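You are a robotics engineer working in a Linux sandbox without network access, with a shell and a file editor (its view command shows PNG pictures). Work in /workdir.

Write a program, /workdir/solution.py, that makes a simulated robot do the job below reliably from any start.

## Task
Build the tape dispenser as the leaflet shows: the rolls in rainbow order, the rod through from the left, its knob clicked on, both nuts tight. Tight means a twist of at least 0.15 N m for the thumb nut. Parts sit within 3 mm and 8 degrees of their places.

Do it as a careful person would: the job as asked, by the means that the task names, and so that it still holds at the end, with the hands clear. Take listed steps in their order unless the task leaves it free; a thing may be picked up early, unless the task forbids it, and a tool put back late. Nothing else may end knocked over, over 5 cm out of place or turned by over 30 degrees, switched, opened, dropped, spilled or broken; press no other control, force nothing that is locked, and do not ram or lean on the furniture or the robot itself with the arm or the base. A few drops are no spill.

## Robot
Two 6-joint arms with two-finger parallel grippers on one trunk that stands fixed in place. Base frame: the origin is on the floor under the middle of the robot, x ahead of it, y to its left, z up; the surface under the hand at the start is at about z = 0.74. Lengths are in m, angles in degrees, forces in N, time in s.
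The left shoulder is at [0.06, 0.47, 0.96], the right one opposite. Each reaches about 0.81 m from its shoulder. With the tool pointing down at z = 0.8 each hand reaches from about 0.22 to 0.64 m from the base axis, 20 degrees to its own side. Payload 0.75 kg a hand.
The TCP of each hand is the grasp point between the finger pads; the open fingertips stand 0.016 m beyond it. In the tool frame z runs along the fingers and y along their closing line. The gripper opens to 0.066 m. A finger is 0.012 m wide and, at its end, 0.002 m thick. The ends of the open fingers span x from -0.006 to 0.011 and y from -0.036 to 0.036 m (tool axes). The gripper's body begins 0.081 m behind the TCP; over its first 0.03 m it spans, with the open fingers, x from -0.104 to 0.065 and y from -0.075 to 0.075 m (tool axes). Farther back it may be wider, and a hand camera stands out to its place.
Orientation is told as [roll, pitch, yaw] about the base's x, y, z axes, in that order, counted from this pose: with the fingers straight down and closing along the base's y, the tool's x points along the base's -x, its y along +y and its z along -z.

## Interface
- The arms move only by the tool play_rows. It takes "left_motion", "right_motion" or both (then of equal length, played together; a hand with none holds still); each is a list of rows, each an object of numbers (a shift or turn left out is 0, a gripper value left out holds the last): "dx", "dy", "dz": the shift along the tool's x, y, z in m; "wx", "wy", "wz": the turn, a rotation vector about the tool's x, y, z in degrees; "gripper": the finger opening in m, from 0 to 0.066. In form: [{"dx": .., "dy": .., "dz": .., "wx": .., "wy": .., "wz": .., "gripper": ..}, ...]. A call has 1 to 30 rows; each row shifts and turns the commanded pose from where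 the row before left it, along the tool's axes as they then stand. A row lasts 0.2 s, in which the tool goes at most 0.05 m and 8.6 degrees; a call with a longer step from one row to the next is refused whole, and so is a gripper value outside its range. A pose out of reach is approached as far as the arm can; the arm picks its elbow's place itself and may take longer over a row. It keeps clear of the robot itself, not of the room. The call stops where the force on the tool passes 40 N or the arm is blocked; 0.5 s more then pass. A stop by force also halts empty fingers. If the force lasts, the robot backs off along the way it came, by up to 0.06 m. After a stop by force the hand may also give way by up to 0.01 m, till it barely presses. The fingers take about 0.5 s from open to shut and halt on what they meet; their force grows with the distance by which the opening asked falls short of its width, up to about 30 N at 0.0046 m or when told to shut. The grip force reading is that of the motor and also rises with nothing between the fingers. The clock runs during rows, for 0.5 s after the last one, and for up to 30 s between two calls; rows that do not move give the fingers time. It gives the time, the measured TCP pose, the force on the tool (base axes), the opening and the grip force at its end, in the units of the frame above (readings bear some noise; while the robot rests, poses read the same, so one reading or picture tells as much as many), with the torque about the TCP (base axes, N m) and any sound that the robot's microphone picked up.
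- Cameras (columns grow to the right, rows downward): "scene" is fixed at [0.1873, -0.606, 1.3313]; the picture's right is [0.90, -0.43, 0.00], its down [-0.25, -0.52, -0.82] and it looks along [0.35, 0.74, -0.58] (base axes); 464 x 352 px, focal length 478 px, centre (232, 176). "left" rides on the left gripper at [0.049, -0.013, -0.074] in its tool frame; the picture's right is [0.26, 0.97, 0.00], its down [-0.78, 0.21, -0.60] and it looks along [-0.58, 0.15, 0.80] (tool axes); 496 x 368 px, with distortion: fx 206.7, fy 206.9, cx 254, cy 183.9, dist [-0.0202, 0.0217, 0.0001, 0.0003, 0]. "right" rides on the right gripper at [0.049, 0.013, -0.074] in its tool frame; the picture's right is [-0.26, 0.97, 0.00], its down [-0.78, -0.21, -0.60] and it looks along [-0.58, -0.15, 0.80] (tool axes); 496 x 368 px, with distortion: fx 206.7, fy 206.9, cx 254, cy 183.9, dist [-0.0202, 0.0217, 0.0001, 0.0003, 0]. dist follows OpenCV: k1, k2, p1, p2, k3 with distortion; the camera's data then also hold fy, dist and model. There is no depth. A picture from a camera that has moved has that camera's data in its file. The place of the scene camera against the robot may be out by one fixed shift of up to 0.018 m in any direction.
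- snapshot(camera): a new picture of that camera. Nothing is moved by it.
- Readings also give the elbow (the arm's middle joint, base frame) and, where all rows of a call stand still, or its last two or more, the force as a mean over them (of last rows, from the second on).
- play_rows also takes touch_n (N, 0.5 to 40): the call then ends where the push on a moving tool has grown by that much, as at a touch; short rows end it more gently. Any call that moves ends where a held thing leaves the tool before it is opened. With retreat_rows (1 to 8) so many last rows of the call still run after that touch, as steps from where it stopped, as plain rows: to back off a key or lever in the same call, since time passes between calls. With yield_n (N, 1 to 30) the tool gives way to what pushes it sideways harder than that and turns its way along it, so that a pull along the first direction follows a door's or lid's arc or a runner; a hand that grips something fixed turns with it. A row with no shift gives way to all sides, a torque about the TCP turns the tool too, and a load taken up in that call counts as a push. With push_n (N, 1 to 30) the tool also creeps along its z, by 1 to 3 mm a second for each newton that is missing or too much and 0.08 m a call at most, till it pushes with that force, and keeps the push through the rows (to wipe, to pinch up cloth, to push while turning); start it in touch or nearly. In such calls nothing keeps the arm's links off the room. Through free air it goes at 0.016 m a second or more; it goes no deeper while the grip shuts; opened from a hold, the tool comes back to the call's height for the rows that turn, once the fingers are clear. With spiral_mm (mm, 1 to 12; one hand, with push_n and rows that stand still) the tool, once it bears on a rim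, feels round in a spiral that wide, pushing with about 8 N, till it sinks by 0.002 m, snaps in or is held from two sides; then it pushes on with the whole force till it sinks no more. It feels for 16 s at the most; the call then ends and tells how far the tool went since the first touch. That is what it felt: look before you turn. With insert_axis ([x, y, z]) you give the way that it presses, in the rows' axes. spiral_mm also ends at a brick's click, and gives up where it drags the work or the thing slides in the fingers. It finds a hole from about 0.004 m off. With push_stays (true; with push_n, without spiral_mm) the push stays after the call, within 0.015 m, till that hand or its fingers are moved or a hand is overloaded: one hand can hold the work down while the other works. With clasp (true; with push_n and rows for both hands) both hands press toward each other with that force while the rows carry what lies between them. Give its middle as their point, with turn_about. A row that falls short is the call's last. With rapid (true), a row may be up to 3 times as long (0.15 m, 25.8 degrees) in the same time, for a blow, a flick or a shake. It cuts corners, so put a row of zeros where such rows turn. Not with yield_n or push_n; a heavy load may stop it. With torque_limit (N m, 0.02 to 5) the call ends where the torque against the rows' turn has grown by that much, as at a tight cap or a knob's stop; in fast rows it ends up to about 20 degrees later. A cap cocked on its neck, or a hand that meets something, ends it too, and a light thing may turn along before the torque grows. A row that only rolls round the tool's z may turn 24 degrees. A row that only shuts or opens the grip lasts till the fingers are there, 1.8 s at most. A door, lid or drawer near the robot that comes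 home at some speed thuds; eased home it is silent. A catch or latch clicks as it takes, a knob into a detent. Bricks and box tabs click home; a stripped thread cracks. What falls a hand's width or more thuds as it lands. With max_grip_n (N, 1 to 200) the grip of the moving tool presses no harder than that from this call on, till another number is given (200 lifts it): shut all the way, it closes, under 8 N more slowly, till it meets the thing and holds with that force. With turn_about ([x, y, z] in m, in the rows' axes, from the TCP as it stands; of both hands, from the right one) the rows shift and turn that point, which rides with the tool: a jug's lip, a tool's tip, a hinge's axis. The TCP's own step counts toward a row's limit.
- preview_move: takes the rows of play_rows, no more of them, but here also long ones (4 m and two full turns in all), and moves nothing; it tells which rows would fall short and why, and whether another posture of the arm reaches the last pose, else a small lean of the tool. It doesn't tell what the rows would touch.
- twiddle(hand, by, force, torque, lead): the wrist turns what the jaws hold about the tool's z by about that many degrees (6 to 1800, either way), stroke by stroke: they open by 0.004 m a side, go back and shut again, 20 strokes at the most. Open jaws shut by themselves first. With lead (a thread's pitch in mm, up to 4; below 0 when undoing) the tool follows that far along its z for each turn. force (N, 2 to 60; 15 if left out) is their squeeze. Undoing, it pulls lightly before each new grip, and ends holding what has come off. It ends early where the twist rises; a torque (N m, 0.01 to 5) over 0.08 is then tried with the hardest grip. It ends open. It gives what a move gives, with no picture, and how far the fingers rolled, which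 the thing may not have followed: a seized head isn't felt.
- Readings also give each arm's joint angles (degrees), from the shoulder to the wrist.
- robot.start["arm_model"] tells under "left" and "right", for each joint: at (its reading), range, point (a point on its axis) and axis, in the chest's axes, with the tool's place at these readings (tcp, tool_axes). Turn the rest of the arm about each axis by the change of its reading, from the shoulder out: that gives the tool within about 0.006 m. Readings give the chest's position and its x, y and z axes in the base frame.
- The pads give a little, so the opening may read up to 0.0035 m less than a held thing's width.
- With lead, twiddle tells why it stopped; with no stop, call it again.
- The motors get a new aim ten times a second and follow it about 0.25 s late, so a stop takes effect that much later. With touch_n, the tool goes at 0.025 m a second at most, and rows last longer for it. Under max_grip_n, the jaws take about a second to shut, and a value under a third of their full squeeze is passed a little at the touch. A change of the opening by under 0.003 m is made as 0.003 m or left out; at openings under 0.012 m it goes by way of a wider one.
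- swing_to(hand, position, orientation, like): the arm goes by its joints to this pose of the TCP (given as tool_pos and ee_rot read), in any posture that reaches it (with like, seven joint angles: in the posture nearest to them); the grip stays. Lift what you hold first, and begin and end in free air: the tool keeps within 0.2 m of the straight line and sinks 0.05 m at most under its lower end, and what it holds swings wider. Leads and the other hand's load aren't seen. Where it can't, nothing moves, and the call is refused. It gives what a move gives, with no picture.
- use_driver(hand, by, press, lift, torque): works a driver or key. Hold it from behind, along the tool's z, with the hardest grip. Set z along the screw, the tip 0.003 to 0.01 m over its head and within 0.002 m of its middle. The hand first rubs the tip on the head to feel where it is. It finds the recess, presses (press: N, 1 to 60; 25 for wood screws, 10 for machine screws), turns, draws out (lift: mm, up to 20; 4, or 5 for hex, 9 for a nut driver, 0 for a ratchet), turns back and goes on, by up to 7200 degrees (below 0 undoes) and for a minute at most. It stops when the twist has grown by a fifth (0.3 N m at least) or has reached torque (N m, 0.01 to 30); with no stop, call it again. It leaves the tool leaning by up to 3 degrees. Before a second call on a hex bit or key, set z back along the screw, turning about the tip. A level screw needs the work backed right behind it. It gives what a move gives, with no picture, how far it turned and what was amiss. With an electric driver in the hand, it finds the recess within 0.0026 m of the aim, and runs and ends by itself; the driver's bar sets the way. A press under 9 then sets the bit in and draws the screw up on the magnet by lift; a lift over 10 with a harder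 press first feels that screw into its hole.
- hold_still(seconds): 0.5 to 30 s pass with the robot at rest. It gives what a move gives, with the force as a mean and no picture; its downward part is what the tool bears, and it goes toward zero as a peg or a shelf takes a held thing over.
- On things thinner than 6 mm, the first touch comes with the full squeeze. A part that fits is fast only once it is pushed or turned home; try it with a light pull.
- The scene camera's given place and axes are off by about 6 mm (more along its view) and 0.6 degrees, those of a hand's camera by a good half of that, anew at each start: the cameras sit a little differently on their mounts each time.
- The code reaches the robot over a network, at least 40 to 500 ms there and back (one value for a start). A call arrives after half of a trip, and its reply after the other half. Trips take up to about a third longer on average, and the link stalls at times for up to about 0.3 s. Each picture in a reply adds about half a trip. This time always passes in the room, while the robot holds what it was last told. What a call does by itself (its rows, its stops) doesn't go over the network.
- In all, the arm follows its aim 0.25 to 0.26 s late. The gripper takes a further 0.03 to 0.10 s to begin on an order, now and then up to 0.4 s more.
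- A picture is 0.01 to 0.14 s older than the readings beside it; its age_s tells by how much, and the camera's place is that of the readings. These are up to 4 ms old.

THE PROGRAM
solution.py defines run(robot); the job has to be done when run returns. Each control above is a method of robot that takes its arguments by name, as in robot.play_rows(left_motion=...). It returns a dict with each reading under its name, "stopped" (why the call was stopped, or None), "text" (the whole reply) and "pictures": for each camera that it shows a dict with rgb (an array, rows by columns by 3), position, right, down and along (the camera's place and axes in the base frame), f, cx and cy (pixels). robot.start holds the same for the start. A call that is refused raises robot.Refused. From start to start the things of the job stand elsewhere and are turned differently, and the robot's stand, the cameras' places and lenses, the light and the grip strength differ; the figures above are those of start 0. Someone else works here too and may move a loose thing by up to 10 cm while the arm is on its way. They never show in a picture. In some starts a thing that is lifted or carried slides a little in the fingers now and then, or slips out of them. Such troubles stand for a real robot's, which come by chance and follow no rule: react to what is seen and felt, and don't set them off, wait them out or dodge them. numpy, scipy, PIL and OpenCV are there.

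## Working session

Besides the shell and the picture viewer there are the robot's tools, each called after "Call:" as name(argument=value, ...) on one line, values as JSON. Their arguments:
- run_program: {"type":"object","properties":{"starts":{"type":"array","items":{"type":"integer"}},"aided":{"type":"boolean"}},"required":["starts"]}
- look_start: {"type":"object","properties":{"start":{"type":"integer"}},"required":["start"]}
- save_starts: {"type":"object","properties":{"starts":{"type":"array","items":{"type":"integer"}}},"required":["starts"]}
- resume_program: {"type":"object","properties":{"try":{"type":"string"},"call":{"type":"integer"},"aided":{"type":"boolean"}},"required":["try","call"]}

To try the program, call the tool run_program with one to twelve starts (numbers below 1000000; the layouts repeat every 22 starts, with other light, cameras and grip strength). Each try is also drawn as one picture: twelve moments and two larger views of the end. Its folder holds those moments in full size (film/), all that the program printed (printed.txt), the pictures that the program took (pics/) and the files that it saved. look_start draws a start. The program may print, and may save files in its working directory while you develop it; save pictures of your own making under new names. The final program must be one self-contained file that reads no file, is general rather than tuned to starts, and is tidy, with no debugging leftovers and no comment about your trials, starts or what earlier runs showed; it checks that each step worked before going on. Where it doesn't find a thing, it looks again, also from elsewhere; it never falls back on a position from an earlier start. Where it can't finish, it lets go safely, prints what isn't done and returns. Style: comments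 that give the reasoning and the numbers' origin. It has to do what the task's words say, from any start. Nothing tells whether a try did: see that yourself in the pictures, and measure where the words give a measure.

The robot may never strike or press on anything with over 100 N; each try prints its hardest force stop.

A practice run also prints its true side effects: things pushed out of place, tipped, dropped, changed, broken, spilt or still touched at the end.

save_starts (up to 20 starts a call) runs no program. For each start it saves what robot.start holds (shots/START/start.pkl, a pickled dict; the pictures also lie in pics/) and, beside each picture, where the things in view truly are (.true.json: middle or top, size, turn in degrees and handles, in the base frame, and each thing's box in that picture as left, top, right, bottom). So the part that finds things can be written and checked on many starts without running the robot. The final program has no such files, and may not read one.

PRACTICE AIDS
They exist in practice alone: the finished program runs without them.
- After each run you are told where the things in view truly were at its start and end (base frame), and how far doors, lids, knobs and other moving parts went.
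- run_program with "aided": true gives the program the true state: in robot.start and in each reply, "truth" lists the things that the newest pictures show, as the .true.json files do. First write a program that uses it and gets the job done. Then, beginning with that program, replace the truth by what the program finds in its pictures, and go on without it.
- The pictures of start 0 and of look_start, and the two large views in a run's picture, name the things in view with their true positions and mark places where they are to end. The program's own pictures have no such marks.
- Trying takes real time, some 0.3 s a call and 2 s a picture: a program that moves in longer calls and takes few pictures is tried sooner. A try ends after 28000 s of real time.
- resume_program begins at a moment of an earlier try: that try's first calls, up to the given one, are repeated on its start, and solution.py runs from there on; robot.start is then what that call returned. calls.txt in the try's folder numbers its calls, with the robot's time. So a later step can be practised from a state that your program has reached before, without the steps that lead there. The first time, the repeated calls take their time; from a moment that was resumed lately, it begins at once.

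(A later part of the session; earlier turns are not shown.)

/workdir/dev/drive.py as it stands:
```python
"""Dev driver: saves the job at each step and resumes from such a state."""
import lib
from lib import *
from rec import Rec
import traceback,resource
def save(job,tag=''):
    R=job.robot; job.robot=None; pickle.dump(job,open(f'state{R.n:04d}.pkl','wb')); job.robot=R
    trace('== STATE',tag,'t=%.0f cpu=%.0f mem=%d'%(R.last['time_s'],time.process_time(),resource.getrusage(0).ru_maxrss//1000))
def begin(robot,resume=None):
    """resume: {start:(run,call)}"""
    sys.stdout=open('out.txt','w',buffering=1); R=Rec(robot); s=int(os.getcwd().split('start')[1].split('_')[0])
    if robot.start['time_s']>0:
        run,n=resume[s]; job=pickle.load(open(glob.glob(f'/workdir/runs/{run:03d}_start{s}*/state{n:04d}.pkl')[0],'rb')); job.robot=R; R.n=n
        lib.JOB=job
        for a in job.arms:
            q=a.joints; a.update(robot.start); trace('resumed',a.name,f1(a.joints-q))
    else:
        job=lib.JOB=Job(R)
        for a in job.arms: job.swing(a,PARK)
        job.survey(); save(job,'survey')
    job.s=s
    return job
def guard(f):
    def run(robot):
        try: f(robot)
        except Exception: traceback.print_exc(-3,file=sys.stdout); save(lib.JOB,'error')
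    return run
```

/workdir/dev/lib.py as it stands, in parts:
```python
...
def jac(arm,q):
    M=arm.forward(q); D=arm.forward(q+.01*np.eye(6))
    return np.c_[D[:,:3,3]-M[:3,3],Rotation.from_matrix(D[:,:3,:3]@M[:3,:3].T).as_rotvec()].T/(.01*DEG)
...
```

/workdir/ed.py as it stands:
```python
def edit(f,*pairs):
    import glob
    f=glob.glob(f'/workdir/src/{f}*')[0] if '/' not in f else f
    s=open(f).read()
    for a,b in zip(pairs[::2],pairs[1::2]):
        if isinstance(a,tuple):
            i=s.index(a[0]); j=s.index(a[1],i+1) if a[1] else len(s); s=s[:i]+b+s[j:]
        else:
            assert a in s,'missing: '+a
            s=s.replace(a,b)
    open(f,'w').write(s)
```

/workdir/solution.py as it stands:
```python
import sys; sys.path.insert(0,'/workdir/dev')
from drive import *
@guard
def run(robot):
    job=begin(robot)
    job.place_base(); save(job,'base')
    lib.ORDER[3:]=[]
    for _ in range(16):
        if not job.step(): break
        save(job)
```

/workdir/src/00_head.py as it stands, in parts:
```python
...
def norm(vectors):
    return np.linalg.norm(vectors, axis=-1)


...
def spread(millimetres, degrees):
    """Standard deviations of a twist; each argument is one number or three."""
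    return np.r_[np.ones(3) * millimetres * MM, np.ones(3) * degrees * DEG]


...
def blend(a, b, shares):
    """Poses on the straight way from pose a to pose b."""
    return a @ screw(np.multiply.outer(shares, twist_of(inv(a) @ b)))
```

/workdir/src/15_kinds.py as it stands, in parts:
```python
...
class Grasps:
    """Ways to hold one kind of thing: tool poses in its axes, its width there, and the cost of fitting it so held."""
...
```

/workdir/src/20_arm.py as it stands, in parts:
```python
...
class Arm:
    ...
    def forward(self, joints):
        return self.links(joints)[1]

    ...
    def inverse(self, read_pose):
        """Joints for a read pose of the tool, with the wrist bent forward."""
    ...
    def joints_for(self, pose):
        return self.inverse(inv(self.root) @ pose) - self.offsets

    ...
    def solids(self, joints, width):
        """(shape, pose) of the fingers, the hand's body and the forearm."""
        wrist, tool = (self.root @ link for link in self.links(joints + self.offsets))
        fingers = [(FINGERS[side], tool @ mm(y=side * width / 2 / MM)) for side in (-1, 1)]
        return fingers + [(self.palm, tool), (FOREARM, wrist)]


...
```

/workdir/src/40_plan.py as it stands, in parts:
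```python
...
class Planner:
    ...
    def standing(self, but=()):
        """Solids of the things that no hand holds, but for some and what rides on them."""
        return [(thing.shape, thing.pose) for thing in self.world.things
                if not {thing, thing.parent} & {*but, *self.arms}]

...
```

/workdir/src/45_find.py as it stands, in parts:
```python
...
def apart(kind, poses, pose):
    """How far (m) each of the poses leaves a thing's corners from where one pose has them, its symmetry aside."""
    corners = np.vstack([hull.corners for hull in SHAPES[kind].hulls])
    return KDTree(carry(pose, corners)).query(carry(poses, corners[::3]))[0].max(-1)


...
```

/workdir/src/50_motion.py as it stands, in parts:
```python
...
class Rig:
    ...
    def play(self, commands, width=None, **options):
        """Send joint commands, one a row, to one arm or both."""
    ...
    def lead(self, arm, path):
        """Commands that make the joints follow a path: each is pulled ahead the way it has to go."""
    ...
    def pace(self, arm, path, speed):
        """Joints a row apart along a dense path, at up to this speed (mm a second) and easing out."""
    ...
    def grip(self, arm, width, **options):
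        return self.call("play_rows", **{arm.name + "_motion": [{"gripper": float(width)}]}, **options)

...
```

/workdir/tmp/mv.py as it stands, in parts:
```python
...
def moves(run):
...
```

View /workdir/tmp/a.png

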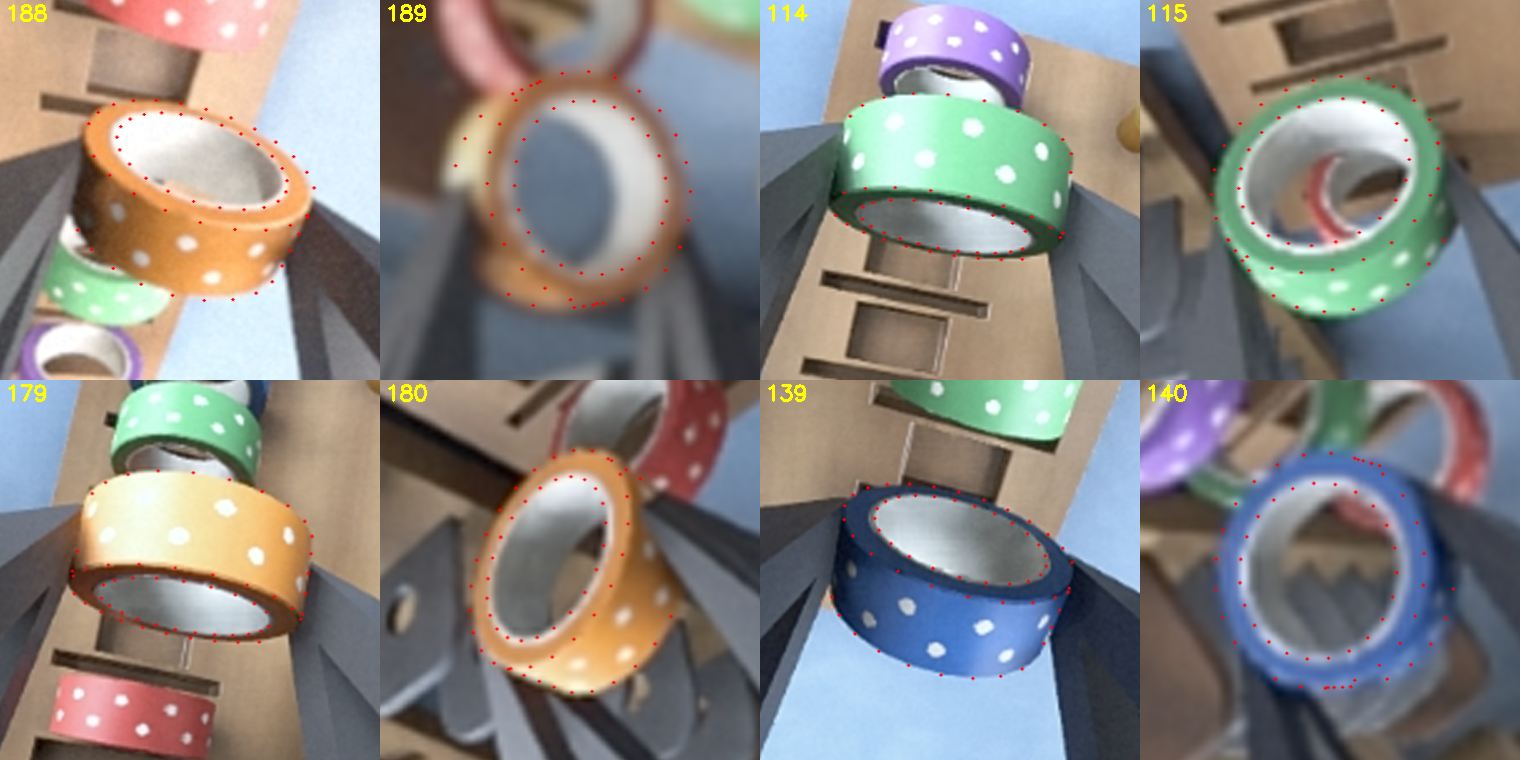

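```bash
cd /workdir && python - <<'EOF'
from ed import edit
edit('20',('    def sag(','    def pose_at'),'''    def levers(self, joints, point=EYE):
        """How a point on the tool moves (m a radian) with each joint."""
        places = (self.forward(joints + 0.01 * np.eye(7, 6)) @ point)[:, :3, 3]
        return (places[:6] - places[6]) / (0.01 * DEG)

    def lag(self, joints):
        """How far the commands must lead the joints to bear the arm's weight, and beyond that to overcome friction.

        Both grow with the lever that the hand has on a joint. The numbers are fitted to commands and readings.
        """
        lever = -self.levers(joints)[:, 2]
        sag = self.trim + np.array([0, 0.3, -0.03, 0.03, -0.1, -0.05]) - lever * (0, 3.45, 0.95, 1.8, 1.6, 0)
        return sag, np.array([0.14, 0.25, 0.4, 0.13, 0.22, 0.15]) + np.abs(lever) * (0, 1.95, 0, 0.9, 1, 0)

''')
edit('50',('# Friction holds','# A joint that'),'',
('    def lead(','    def pace('),'''    def lead(self, arm, path):
        """Commands that make the joints follow a path: each is pulled ahead the way it has to go."""
        sag, friction = arm.lag(arm.joints)
        pull = np.clip((arm.inverse(arm.command) - arm.joints - sag) / friction, -0.5, 0.5)
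        commands, passed = [], arm.joints
        for joints in path:
            going = np.abs(joints - passed) > 0.015
            pull = np.where(going, np.sign(joints - passed), pull)
            passed = np.where(going, joints, passed)
            sag, friction = arm.lag(joints)
            commands.append(joints + sag + pull * friction)
        return np.array(commands)

    def follow(self, arm, path, free=False, **options):
        """Follow joints that are a row apart. What a move through free air falls short trims the sag."""
        before = arm.joints
        reply = self.play({arm: self.lead(arm, path)}, **options)
        if free and not reply["stopped"]:
            arm.trim = arm.trim + 0.12 * np.clip(path[-1] - arm.joints, -0.4, 0.4) * (np.abs(path[-1] - before) > 0.5)
        return reply

''',
('    def glide(','    def grip('),'''    def go(self, arm, path, speed, **options):
        return self.follow(arm, self.pace(arm, path, speed), **options)

    def glide(self, arm, stops, speed, **options):
        """Go straight to a tool pose, or from each of a stack of them to the next."""
        stops = [arm.pose, *np.reshape(stops, (-1, 4, 4))]
        poses = np.vstack([blend(a, b, np.linspace(0, 1, 30)) for a, b in zip(stops, stops[1:])])
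        return self.go(arm, arm.joints_for(poses), speed, **options)

''',
'''                return True
            slopes''','''                return True
            if norm(arm.force) > BLOCKED:
                break
            slopes''',
'self.follow({arm: arm.joints + np.outer((0.5, 1, 1), steps[expected.argmin()])})','self.follow(arm, arm.joints + np.outer((0.5, 1, 1), steps[expected.argmin()]))',
'rounds=8','rounds=4',
'''EMPTY =''','''BLOCKED = 22.0  # N; friction alone reads less than this
EMPTY =''')
edit('30','''(np.abs(miss) < 1).sum(), len(miss)''','''(np.abs(miss) < np.maximum(1, 0.6 * MM * norm(gradient))).sum(), len(miss)''',
'''        return [solid for arm, joints in self.joints.items()
                for solid in arm.solids(joints, self.widths[arm])[:2 if arm is self.arm else 4]]''','''        return [(BEAM, EYE)] + [solid for arm, joints in self.joints.items()
                                for solid in arm.solids(joints, self.widths[arm])[:2 if arm is self.arm else 4]]''')
edit('40','[*rival, *self.standing(near)]','[*rival, *self.standing(near), (BEAM, EYE)]')
edit('15','spread((1.5, 0.3, 1.5), (2, 3, 1))','spread((1.5, 0.7, 1.5), (2, 3, 1))','mm(z=17) @ FACES','mm(z=20) @ FACES','''"end plate": Grasps().add(mm(z=20)''','''"end plate": Grasps().add(mm(z=23)''')
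EOF
cat > tmp/k.py <<'EOF'
import sys; sys.path.insert(0,'/workdir/tmp')
from mv import *
M=[m for r in sorted(glob.glob('/workdir/runs/'+sys.argv[1])) for m in moves(r.split('/')[-1])]
for nm in('pinv3','first3','full','damp.1','damp.03'):
    A=[];b=[]
    for m in M:
        J=jac(m['arm'],m['q']); e=m['C'][-1]-m['q']-m['arm'].lag(m['q'])[0]
        G={'pinv3':lambda:np.linalg.pinv(J[:3].T),'first3':lambda:np.c_[inv(J[:3,:3].T),np.zeros((3,3))],'full':lambda:inv(J.T)[:3],'damp.1':lambda:(inv(J@J.T+.01*np.eye(6))@J)[:3],'damp.03':lambda:(inv(J@J.T+.001*np.eye(6))@J)[:3]}[nm]()
        A.append(-G*e); b.append(m['F'])
    A=np.vstack(A); b=np.concatenate(b); k=np.linalg.lstsq(A,b,rcond=1e-4)[0]; print(nm,k,(b-A@k).std().round(2),b.std().round(2))
EOF
python tmp/k.py '016*';  python tmp/mv.py 016_start3 369 382 left | cut -c1-100
```

```text
pinv3 [ 1.92  2.67  6.27  4.64  2.75  0.00] 5.15 9.11
first3 [ 1.87  2.07  2.95  0.00  0.00  0.00] 5.41 9.11
full [ 2.11  1.78  2.53  0.24 -2.14 -0.48] 5.34 9.11
damp.1 [ 2.43  2.61  4.46  0.21 -1.82 -0.73] 4.77 9.11
damp.03 [ 2.15  1.92  2.83  0.22 -2.10 -0.55] 5.14 9.11
369  9 dq [-3.85  2.33 -1.93  8.38 -0.93 -7.96] lead [ 0.08  3.07  0.27 -0.02 -0.57 -0.25] tau [ 0.3
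372  4 dq [-0.22  0.13 -0.13  0.11  0.24  0.14] lead [ 0.28  3.25  0.26 -0.13  0.08 -0.25] tau [ 0.6
373  4 dq [-0.05  0.26 -0.40  0.06  0.52 -0.15] lead [ 0.30  3.21  0.53 -0.11 -0.28 -0.27] tau [ 0.4
374  4 dq [ 0.00  0.01  0.01  0.00 -0.01 -0.00] lead [ 0.27  3.56  0.12 -0.05  0.22 -0.33] tau [ 0.8
375  4 dq [-0.07  0.05 -0.08  0.10  0.08 -0.12] lead [ 0.36  3.64  0.20 -0.15  0.16 -0.24] tau [ 0.5
376  4 dq [ 0.73 -2.16  4.77 -1.90 -6.97  1.62] lead [ 0.76  2.09  1.58  0.14 -0.48 -0.13] tau [  2.
377  4 dq [ 0.00  0.21 -0.39 -0.13  0.90  0.13] lead [ 0.82  3.10  0.57  0.25  0.31  0.15] tau [ 1.8
378  4 dq [-0.42  0.26 -0.35  0.95  0.67 -0.78] lead [ 0.59  3.22  0.52  0.60  0.25 -0.61] tau [ 1.2
379  4 dq [ 0.03  0.15 -0.26 -0.10  0.31 -0.10] lead [ 0.80  3.40  0.43  0.23  0.36 -0.07] tau [ 1.8
380 19 dq [-0.26  0.33  0.26  0.29 -4.34 -0.49] lead [ 0.45  3.63  1.38  0.34 -0.58 -0.47] tau [ 1.9
381  9 dq [-0.16  1.12 -2.20 -0.99  5.60  0.60] lead [ 1.25  2.78  0.71  0.62  0.36  0.16] tau [ 3.1
382  4 dq [ 0.02  0.13 -0.20  0.15  1.00  0.08] lead [ 1.09  3.13  0.38  0.86  0.84 -0.11] tau [ 2.7
```

```bash
cd /workdir && grep -l "wz" runs/0*/solution.py | tail -3; sed -n 1,200p runs/011_start11/solution.py | grep -n -i -A22 "def nut\|stroke" | cut -c1-230 | head -50; grep -i -A25 "stroke" runs/011_start11/out.txt | sed 's/  */ /g' | cut -c1-200 | head -40
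```

```text
runs/015_start16/solution.py
runs/015_start4/solution.py
runs/015_start9/solution.py
```

```bash
cd /workdir && cat runs/011_start11/solution.py | cut -c1-250 | tail -32; grep -n "wz" dev/*.py | cut -c1-250; sed 's/  */ /g' runs/011_start11/out.txt | cut -c1-200 | tail -30
```

```text
    R,rig,W,T=begin(robot); s=which(robot)
    if s==11: b(R,rig,W,T,*rig.arms)
    else: a(R,rig,W,T,*rig.arms,tilt={0:0,8:35}[s])
def a(R,rig,W,T,L,A,tilt):
    jmove(rig,A,down((.42,-.2,.9),30,0)); jmove(rig,L,down((.42,.2,.9),-30,0))
    c={a:a.joints+a.sag(a.joints) for a in rig.arms}
    def play():
        rig.play({a:a.inverse(up(np.r_[np.zeros(12-n),[1.4,0]*(n//2)])@a.forward(c[a])) for a,n in ((A,6),(L,12))})
    play(); play()
    for j,step in ((4,.08),(3,.08),(0,.05),(2,.1)):
        out={a:[] for a in c}; F={a:[] for a in c}; p0={a:a.read_pose[:3,3] for a in c}; J={a:jac(a,a.joints)[:3,j]*DEG for a in c}
        for k in range(20):
            for a in c: c[a]=c[a]+np.eye(6)[j]*step*(1 if k<9 else -1)
            play()
            for a in c: out[a].append((a.read_pose[:3,3]-p0[a])@J[a]/(J[a]@J[a])); F[a].append(a.force[0])
        for a in c:
            print(j,a.name,' '.join('%d'%round(100*x) for x in out[a]),'   F',' '.join('%.0f'%x for x in F[a]))
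def b(R,rig,W,T,L,A):
    jmove(rig,L,down((.42,.2,.9),-30,0))
    base=T['base'][0]; t=min(T['nut'],key=lambda t:norm(t.pose[:3,3]-A.shoulder))
    g=down(t.pose[:3,3],20)@mm(-.5,0,4.5-FINGERTIP); take(rig,A,t,g,.04); jmove(rig,A,up(80)@g); shot(rig,A,[t]); assert A.width>.015
    studs=carry(base.pose,np.array([(x,STUD_Y,STUD_TOP+7.5) for x in STUDS])*MM); s=studs[norm(studs-A.shoulder).argmin()]
    def rel(tag): print(tag,(t.pose[:3,3]-s)*1e3,'F',A.force,'T',R.last['right_wrist_torque'][2],A.width,A.joints[5].round())
    g=down(s,140)@shift(-t.local[:3,3]); jmove(rig,A,up(25)@g); shot(rig,A,[t,base]); g=down(s,140)@shift(-t.local[:3,3])
    rig.glide(A,up(2)@g,20); rig.settle(A,up(2)@g,t.local,spread((.6,.6,1.2),1),5); rel('over')
    rig.glide(A,up(-12)@g,10,free=False); rel('down'); held=t.local
    for k in range(9):
        c=A.inverse(A.command); rig.play({A:c+np.outer(np.arange(1,13)*20,np.eye(6)[5])}); rel('turned')
        rig.grip(A,.034); W.set(t,shift(t.pose[:3,3]),spread((1,1,2),.1)); W.loosen(base,FLAT(2,2)); shot(rig,A,[t,base]); print('nut z',t.pose[2,3]*1e3-740)
        s=np.r_[t.pose[:2,3],s[2]]; g=down(t.pose[:3,3],140)@shift(-held[2,3]*Z); q=A.joints_for(g)
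        rig.follow({A:np.array([np.r_[q[:5],A.joints[5]]]*2)}); c=A.inverse(A.command); rig.play({A:c-np.outer(np.arange(1,13)*20,np.eye(6)[5])})
        rig.settle(A,g,held,spread(.8,2),3); rig.grip(A,0); W.set(t,t.pose,spread(1,1),A)
dev/bot.py:22:            out.append(dict(dx=d[0],dy=d[1],dz=d[2],wx=w[0]/n,wy=w[1]/n,wz=w[2]/n))
 look 24 base 0.98 97 moved [ 2.49 -1.12 -0.00 0.00 -0.00 0.00]
nut z 53.01217224171887
turned [ 1.32 0.72 -8.27] F [-2.20 -1.40 -0.10] T 0.01 0.0236 115.0
 look 33 nut 0.76 38 moved [-0.02 0.02 -0.55 0.00 -0.00 -0.00]
 look 33 base 0.10 96 moved [ 0.55 -0.05 0.00 -0.00 0.00 0.35]
nut z 52.48076361161861
turned [-1.12 0.21 -9.22] F [-3.70 -0.40 -0.20] T 0.09 0.0232 116.0
 look 41 nut 0.79 38 moved [ 0.70 0.22 -1.27 0.00 -0.00 -0.00]
 look 41 base 0.12 93 moved [ 0.74 0.09 0.00 0.00 -0.00 -0.37]
nut z 51.309758620151115
turned [ -0.29 1.08 -10.29] F [ 8.90 3.70 -0.30] T 0.12 0.0222 115.0
 look 48 nut 0.79 38 moved [ 0.08 0.05 -0.13 0.00 0.00 -0.00]
 look 48 base 0.09 94 moved [ 0.07 -0.09 0.00 -0.00 -0.00 0.60]
nut z 51.187409217909476
turned [ -0.86 0.73 -10.44] F [ 5.40 0.80 -0.20] T 0.02 0.0236 117.0
 look 56 nut 0.79 38 moved [-0.06 0.07 -0.73 0.00 -0.00 -0.00]
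 look 56 base 0.10 92 moved [ 0.07 0.02 0.00 -0.00 -0.00 0.32]
nut z 50.23352678475601
turned [ -0.96 0.17 -11.67] F [ 7.50 2.10 0.60] T 0.11 0.0236 117.0
 look 62 nut 0.84 38 moved [ 0.03 0.36 -0.89 0.00 -0.00 -0.00]
 look 62 base 0.11 94 moved [-0.15 0.66 0.00 -0.00 -0.00 0.25]
nut z 49.04581934131272
turned [ 0.09 0.06 -12.46] F [-2.80 -0.30 0.10] T 0.1 0.022 117.0
 look 69 nut 0.79 38 moved [ 0.27 -0.06 -0.46 0.00 -0.00 0.00]
 look 69 base 0.09 95 moved [ 0.03 -0.18 0.00 -0.00 -0.00 0.31]
nut z 48.587780154474444
turned [ -0.40 0.04 -12.71] F [ 3.70 1.60 0.00] T 0.1 0.0236 116.0
 look 76 nut 0.79 38 moved [ 0.12 0.08 -1.16 0.00 -0.00 0.00]
 look 76 base 0.12 101 moved [ 0.68 0.27 0.00 -0.00 -0.00 -0.59]
nut z 47.927787525506915
```

```bash
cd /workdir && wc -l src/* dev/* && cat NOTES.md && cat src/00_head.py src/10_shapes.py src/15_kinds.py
```

```text
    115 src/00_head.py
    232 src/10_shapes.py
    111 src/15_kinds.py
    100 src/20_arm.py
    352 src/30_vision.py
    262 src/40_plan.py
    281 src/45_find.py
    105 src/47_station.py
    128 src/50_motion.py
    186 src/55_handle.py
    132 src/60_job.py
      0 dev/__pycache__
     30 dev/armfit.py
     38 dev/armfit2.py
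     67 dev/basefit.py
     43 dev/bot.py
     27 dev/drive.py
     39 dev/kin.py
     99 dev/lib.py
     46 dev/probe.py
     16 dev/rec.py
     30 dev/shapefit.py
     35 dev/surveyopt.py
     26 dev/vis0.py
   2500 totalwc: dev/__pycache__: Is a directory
```

```bash
cd /workdir && cat src/20_arm.py src/50_motion.py
```

```text
# ---------------------------------------------------------------------------- kinematics

# Link lengths and the upper arm's crank, as robot.start["arm_model"] gives them.
UPPER_ARM, CRANK, LOWER_ARM, HAND = 0.30585, 11.227, 0.3, 0.1998


class Arm:
    """One arm: its kinematics, its latest readings, and how the real arm differs from them.

    The readings are off by a fixed amount in each joint (offsets) and in the arm's footing (root),
    and the camera sits a little off its mount. All three are estimated from the pictures.
    "Read" poses are in the robot's own terms; all others are where things really are.
    """

    def __init__(self, name, start):
        model = start["arm_model"][name]
        self.name = name
        self.side = -1 if name == "left" else 1
        self.shoulder = np.add(model["point"][1], start["chest position"])
        self.palm = palm_shape(self.side)
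        self.offsets, self.root = np.zeros(6), EYE
        self.update(start)
        self.read_mount = inv(self.read_pose) @ camera_pose(start["pictures"][name])
        self.mount = self.read_mount
        self.command = self.read_pose
        self.trim = np.zeros(6)

    def update(self, reply):
        self.read_pose = shift(reply[self.name + "_tool_pos"])
        turned = Rotation.from_euler("xyz", reply[self.name + "_ee_rot"], degrees=True)
        self.read_pose[:3, :3] = turned.as_matrix() @ TOOL_DOWN[:3, :3]
        self.joints = self.inverse(self.read_pose)
        self.width = reply[self.name + "_width"]
        self.force = np.array(reply[self.name + "_force"])

    def links(self, joints):
        """Read poses of the wrist's centre (z along the forearm) and of the tool."""
        q = np.moveaxis(joints, -1, 0)
        wrist = (shift(self.shoulder) @ turn(Z, self.side * q[0]) @ turn(Y, q[1] + CRANK) @ shift(UPPER_ARM * Z)
                 @ turn(Y, q[2] - CRANK) @ shift(LOWER_ARM * Z) @ turn(Z, self.side * q[3]))
        return wrist, wrist @ turn(Y, q[4]) @ turn(Z, self.side * q[5]) @ shift(HAND * Z)

    def forward(self, joints):
        return self.links(joints)[1]

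    def reach(self, wrists):
        """The first three joints for read places of the wrist, elbow up. Out of reach, the arm is straight."""
        wrists = wrists - self.shoulder
        cosine = (dot(wrists, wrists) - UPPER_ARM ** 2 - LOWER_ARM ** 2) / (2 * UPPER_ARM * LOWER_ARM)
        bend = np.arccos(np.clip(cosine, -1, 1))
        lean = (np.arctan2(norm(wrists[..., :2]), wrists[..., 2])
                - np.arctan2(LOWER_ARM * np.sin(bend), UPPER_ARM + LOWER_ARM * np.cos(bend)))
        swing = np.arctan2(wrists[..., 1], wrists[..., 0])
        return self.side * np.degrees(swing), np.degrees(lean) - CRANK, np.degrees(bend) + CRANK

    def inverse(self, read_pose):
        """Joints for a read pose of the tool, with the wrist bent forward."""
        waist, shoulder, elbow = self.reach(read_pose[..., :3, 3] - HAND * read_pose[..., :3, 2])
        rest = turn(Y, -shoulder - elbow) @ turn(Z, -self.side * waist) @ read_pose
        return np.stack([waist, shoulder, elbow,
                         self.side * np.degrees(np.arctan2(rest[..., 1, 2], rest[..., 0, 2])),
                         np.degrees(np.arccos(np.clip(rest[..., 2, 2], -1, 1))),
                         self.side * np.degrees(np.arctan2(rest[..., 2, 1], -rest[..., 2, 0]))], -1)

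    def levers(self, joints, point=EYE):
        """How a point on the tool moves (m a radian) with each joint."""
        places = (self.forward(joints + 0.01 * np.eye(7, 6)) @ point)[:, :3, 3]
        return (places[:6] - places[6]) / (0.01 * DEG)

    def lag(self, joints):
        """How far the commands must lead the joints to bear the arm's weight, and beyond that to overcome friction.

        Both grow with the lever that the hand has on a joint. The numbers are fitted to commands and readings.
        """
        lever = -self.levers(joints)[:, 2]
        sag = self.trim + np.array([0, 0.3, -0.03, 0.03, -0.1, -0.05]) - lever * (0, 3.45, 0.95, 1.8, 1.6, 0)
        return sag, np.array([0.14, 0.25, 0.4, 0.13, 0.22, 0.15]) + np.abs(lever) * (0, 1.95, 0, 0.9, 1, 0)

    def pose_at(self, joints):
        return self.root @ self.forward(joints + self.offsets)

    def joints_for(self, pose):
        return self.inverse(inv(self.root) @ pose) - self.offsets

    @property
    def pose(self):
        return self.pose_at(self.joints)

    def solids(self, joints, width):
        """(shape, pose) of the fingers, the hand's body and the forearm."""
        wrist, tool = (self.root @ link for link in self.links(joints + self.offsets))
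        fingers = [(FINGERS[side], tool @ mm(y=side * width / 2 / MM)) for side in (-1, 1)]
        return fingers + [(self.palm, tool), (FOREARM, wrist)]


def camera_pose(picture):
    pose = shift(picture["position"])
    axes = np.array([picture["right"], picture["down"], picture["along"]]).T
    pose[:3, :3] = Rotation.from_matrix(axes).as_matrix()
    return pose
# ---------------------------------------------------------------------------- motion

# A joint that is made to move at all stops about this far from where it should.
SCATTER = np.array([0.04, 0.2, 0.12, 0.07, 0.08, 0.1])
BLOCKED = 22.0  # N; friction alone reads less than this
EMPTY = 0.3 * MM  # shut jaws read less than this
LONGEST_ROW = spread(48, 8.4)[[0, 3]]


class Rig:
    """Moves the arms to where they are really meant to be, in spite of their friction and sag."""

    def __init__(self, robot):
        self.robot = robot
        self.world = World(robot.start)
        self.arms = self.world.arms

    def call(self, name, **arguments):
        reply = getattr(self.robot, name)(**arguments)
        for arm in self.arms:
            arm.update(reply)
        return reply

    def swing(self, arm, joints):
        """Go by the robot's own planner. Rows count from the commanded pose, which is known from here on."""
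        arm.command = arm.forward(joints)
        turned = Rotation.from_matrix((arm.command @ TOOL_DOWN)[:3, :3]).as_euler("xyz", degrees=True)
        self.call("swing_to", hand=arm.name, position=arm.command[:3, 3].tolist(), orientation=turned.tolist(),
                  like=np.insert(joints, 2, 0).tolist())

    def snapshot(self, arm):
        picture = Picture(self.robot.snapshot(camera=arm.name)["pictures"][arm.name], arm, self.arms)
        trace_picture(self, picture)
        return picture

    def play(self, commands, width=None, **options):
        """Send joint commands, one a row, to one arm or both."""
        count = max(len(joints) for joints in commands.values())
        poses = np.stack([np.r_[[arm.command], arm.forward(joints[np.minimum(np.arange(count), len(joints) - 1)])]
                          for arm, joints in commands.items()], 1)
        steps = []
        for moves in inv(poses[:-1]) @ poses[1:]:
            parts = int(max((norm(twist_of(move).reshape(2, 3)) / LONGEST_ROW).max() for move in moves)) + 1
            stops = np.stack([blend(EYE, move, np.linspace(0, 1, parts + 1)) for move in moves], 1)
            steps.extend(inv(stops[:-1]) @ stops[1:])
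        for first in range(0, len(steps), 30):
            motions = {}
            for k, arm in enumerate(commands):
                rows = motions[arm.name + "_motion"] = []
                for step in steps[first:first + 30]:
                    numbers = (twist_of(step[k]) / spread(1000, 1)).round(8).tolist()
                    rows.append(dict(zip(("dx", "dy", "dz", "wx", "wy", "wz"), numbers)))
                    arm.command = arm.command @ step[k]
                if width is not None:
                    rows[0]["gripper"] = float(width)
            reply = self.call("play_rows", **motions, **options)
            if reply["stopped"]:
                for arm in commands:
                    arm.command = arm.read_pose
                break
        for arm in self.arms:
            thing = self.world.load(arm)
            if thing and arm.width < EMPTY:
                self.world.forget(thing)
                raise Trouble(f"the {thing.name} has left the fingers")
        return reply

    def lead(self, arm, path):
        """Commands that make the joints follow a path: each is pulled ahead the way it has to go."""
        sag, friction = arm.lag(arm.joints)
        pull = np.clip((arm.inverse(arm.command) - arm.joints - sag) / friction, -0.5, 0.5)
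        commands, passed = [], arm.joints
        for joints in path:
            going = np.abs(joints - passed) > 0.015
            pull = np.where(going, np.sign(joints - passed), pull)
            passed = np.where(going, joints, passed)
            sag, friction = arm.lag(joints)
            commands.append(joints + sag + pull * friction)
        return np.array(commands)

    def follow(self, arm, path, free=False, **options):
        """Follow joints that are a row apart. What a move through free air falls short trims the sag."""
        before = arm.joints
        reply = self.play({arm: self.lead(arm, path)}, **options)
        if free and not reply["stopped"]:
            arm.trim = arm.trim + 0.12 * np.clip(path[-1] - arm.joints, -0.4, 0.4) * (np.abs(path[-1] - before) > 0.5)
        return reply

    def pace(self, arm, path, speed):
        """Joints a row apart along a dense path, at up to this speed (mm a second) and easing out."""
        poses = arm.forward(path)
        lengths = np.maximum(norm(np.diff(poses[:, :3, 3], axis=0)) / MM, 4.5 * angle_between(poses[:-1], poses[1:]))
        lengths = np.r_[0, np.cumsum(lengths + 1e-6)]
        shares = np.linspace(0, 1, int(1.25 * lengths[-1] / (0.2 * speed)) + 3)[1:]
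        marks = lengths[-1] * np.r_[0.6 * shares + 0.4 * np.sin(shares * np.pi / 2) ** 2, 1]
        return np.stack([np.interp(marks, lengths, joint) for joint in path.T], -1)

    def go(self, arm, path, speed, **options):
        return self.follow(arm, self.pace(arm, path, speed), **options)

    def glide(self, arm, stops, speed, **options):
        """Go straight to a tool pose, or from each of a stack of them to the next."""
        stops = [arm.pose, *np.reshape(stops, (-1, 4, 4))]
        poses = np.vstack([blend(a, b, np.linspace(0, 1, 30)) for a, b in zip(stops, stops[1:])])
        return self.go(arm, arm.joints_for(poses), speed, **options)

    def grip(self, arm, width, **options):
        return self.call("play_rows", **{arm.name + "_motion": [{"gripper": float(width)}]}, **options)

    def settle(self, arm, goal, frame, limits, rounds=4):
        """Bring a frame that rides on the tool within limits (a twist in its axes) of where the goal puts it.

        Each joint that is moved adds its scatter, so only those are moved that pay their way.
        """
        choices = np.array(list(itertools.product((0, 1), repeat=6)))[1:]
        for _ in range(rounds):
            back = inv(arm.pose @ frame)
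            miss = twist_of(back @ goal @ frame) / limits
            if np.abs(miss).max() < 1:
                return True
            if norm(arm.force) > BLOCKED:
                break
            slopes = np.array([twist_of(back @ pose @ frame) for pose in arm.pose_at(arm.joints + 0.01 * np.eye(6))])
            slopes = slopes.T / 0.01 / limits[:, None] * choices[:, None]
            steps = np.linalg.pinv(slopes) @ miss
            expected = norm(dot(slopes, steps[:, None]) - miss) ** 2 + ((slopes * SCATTER) ** 2).sum((1, 2))
            self.follow(arm, arm.joints + np.outer((0.5, 1, 1), steps[expected.argmin()]))
        return False
```

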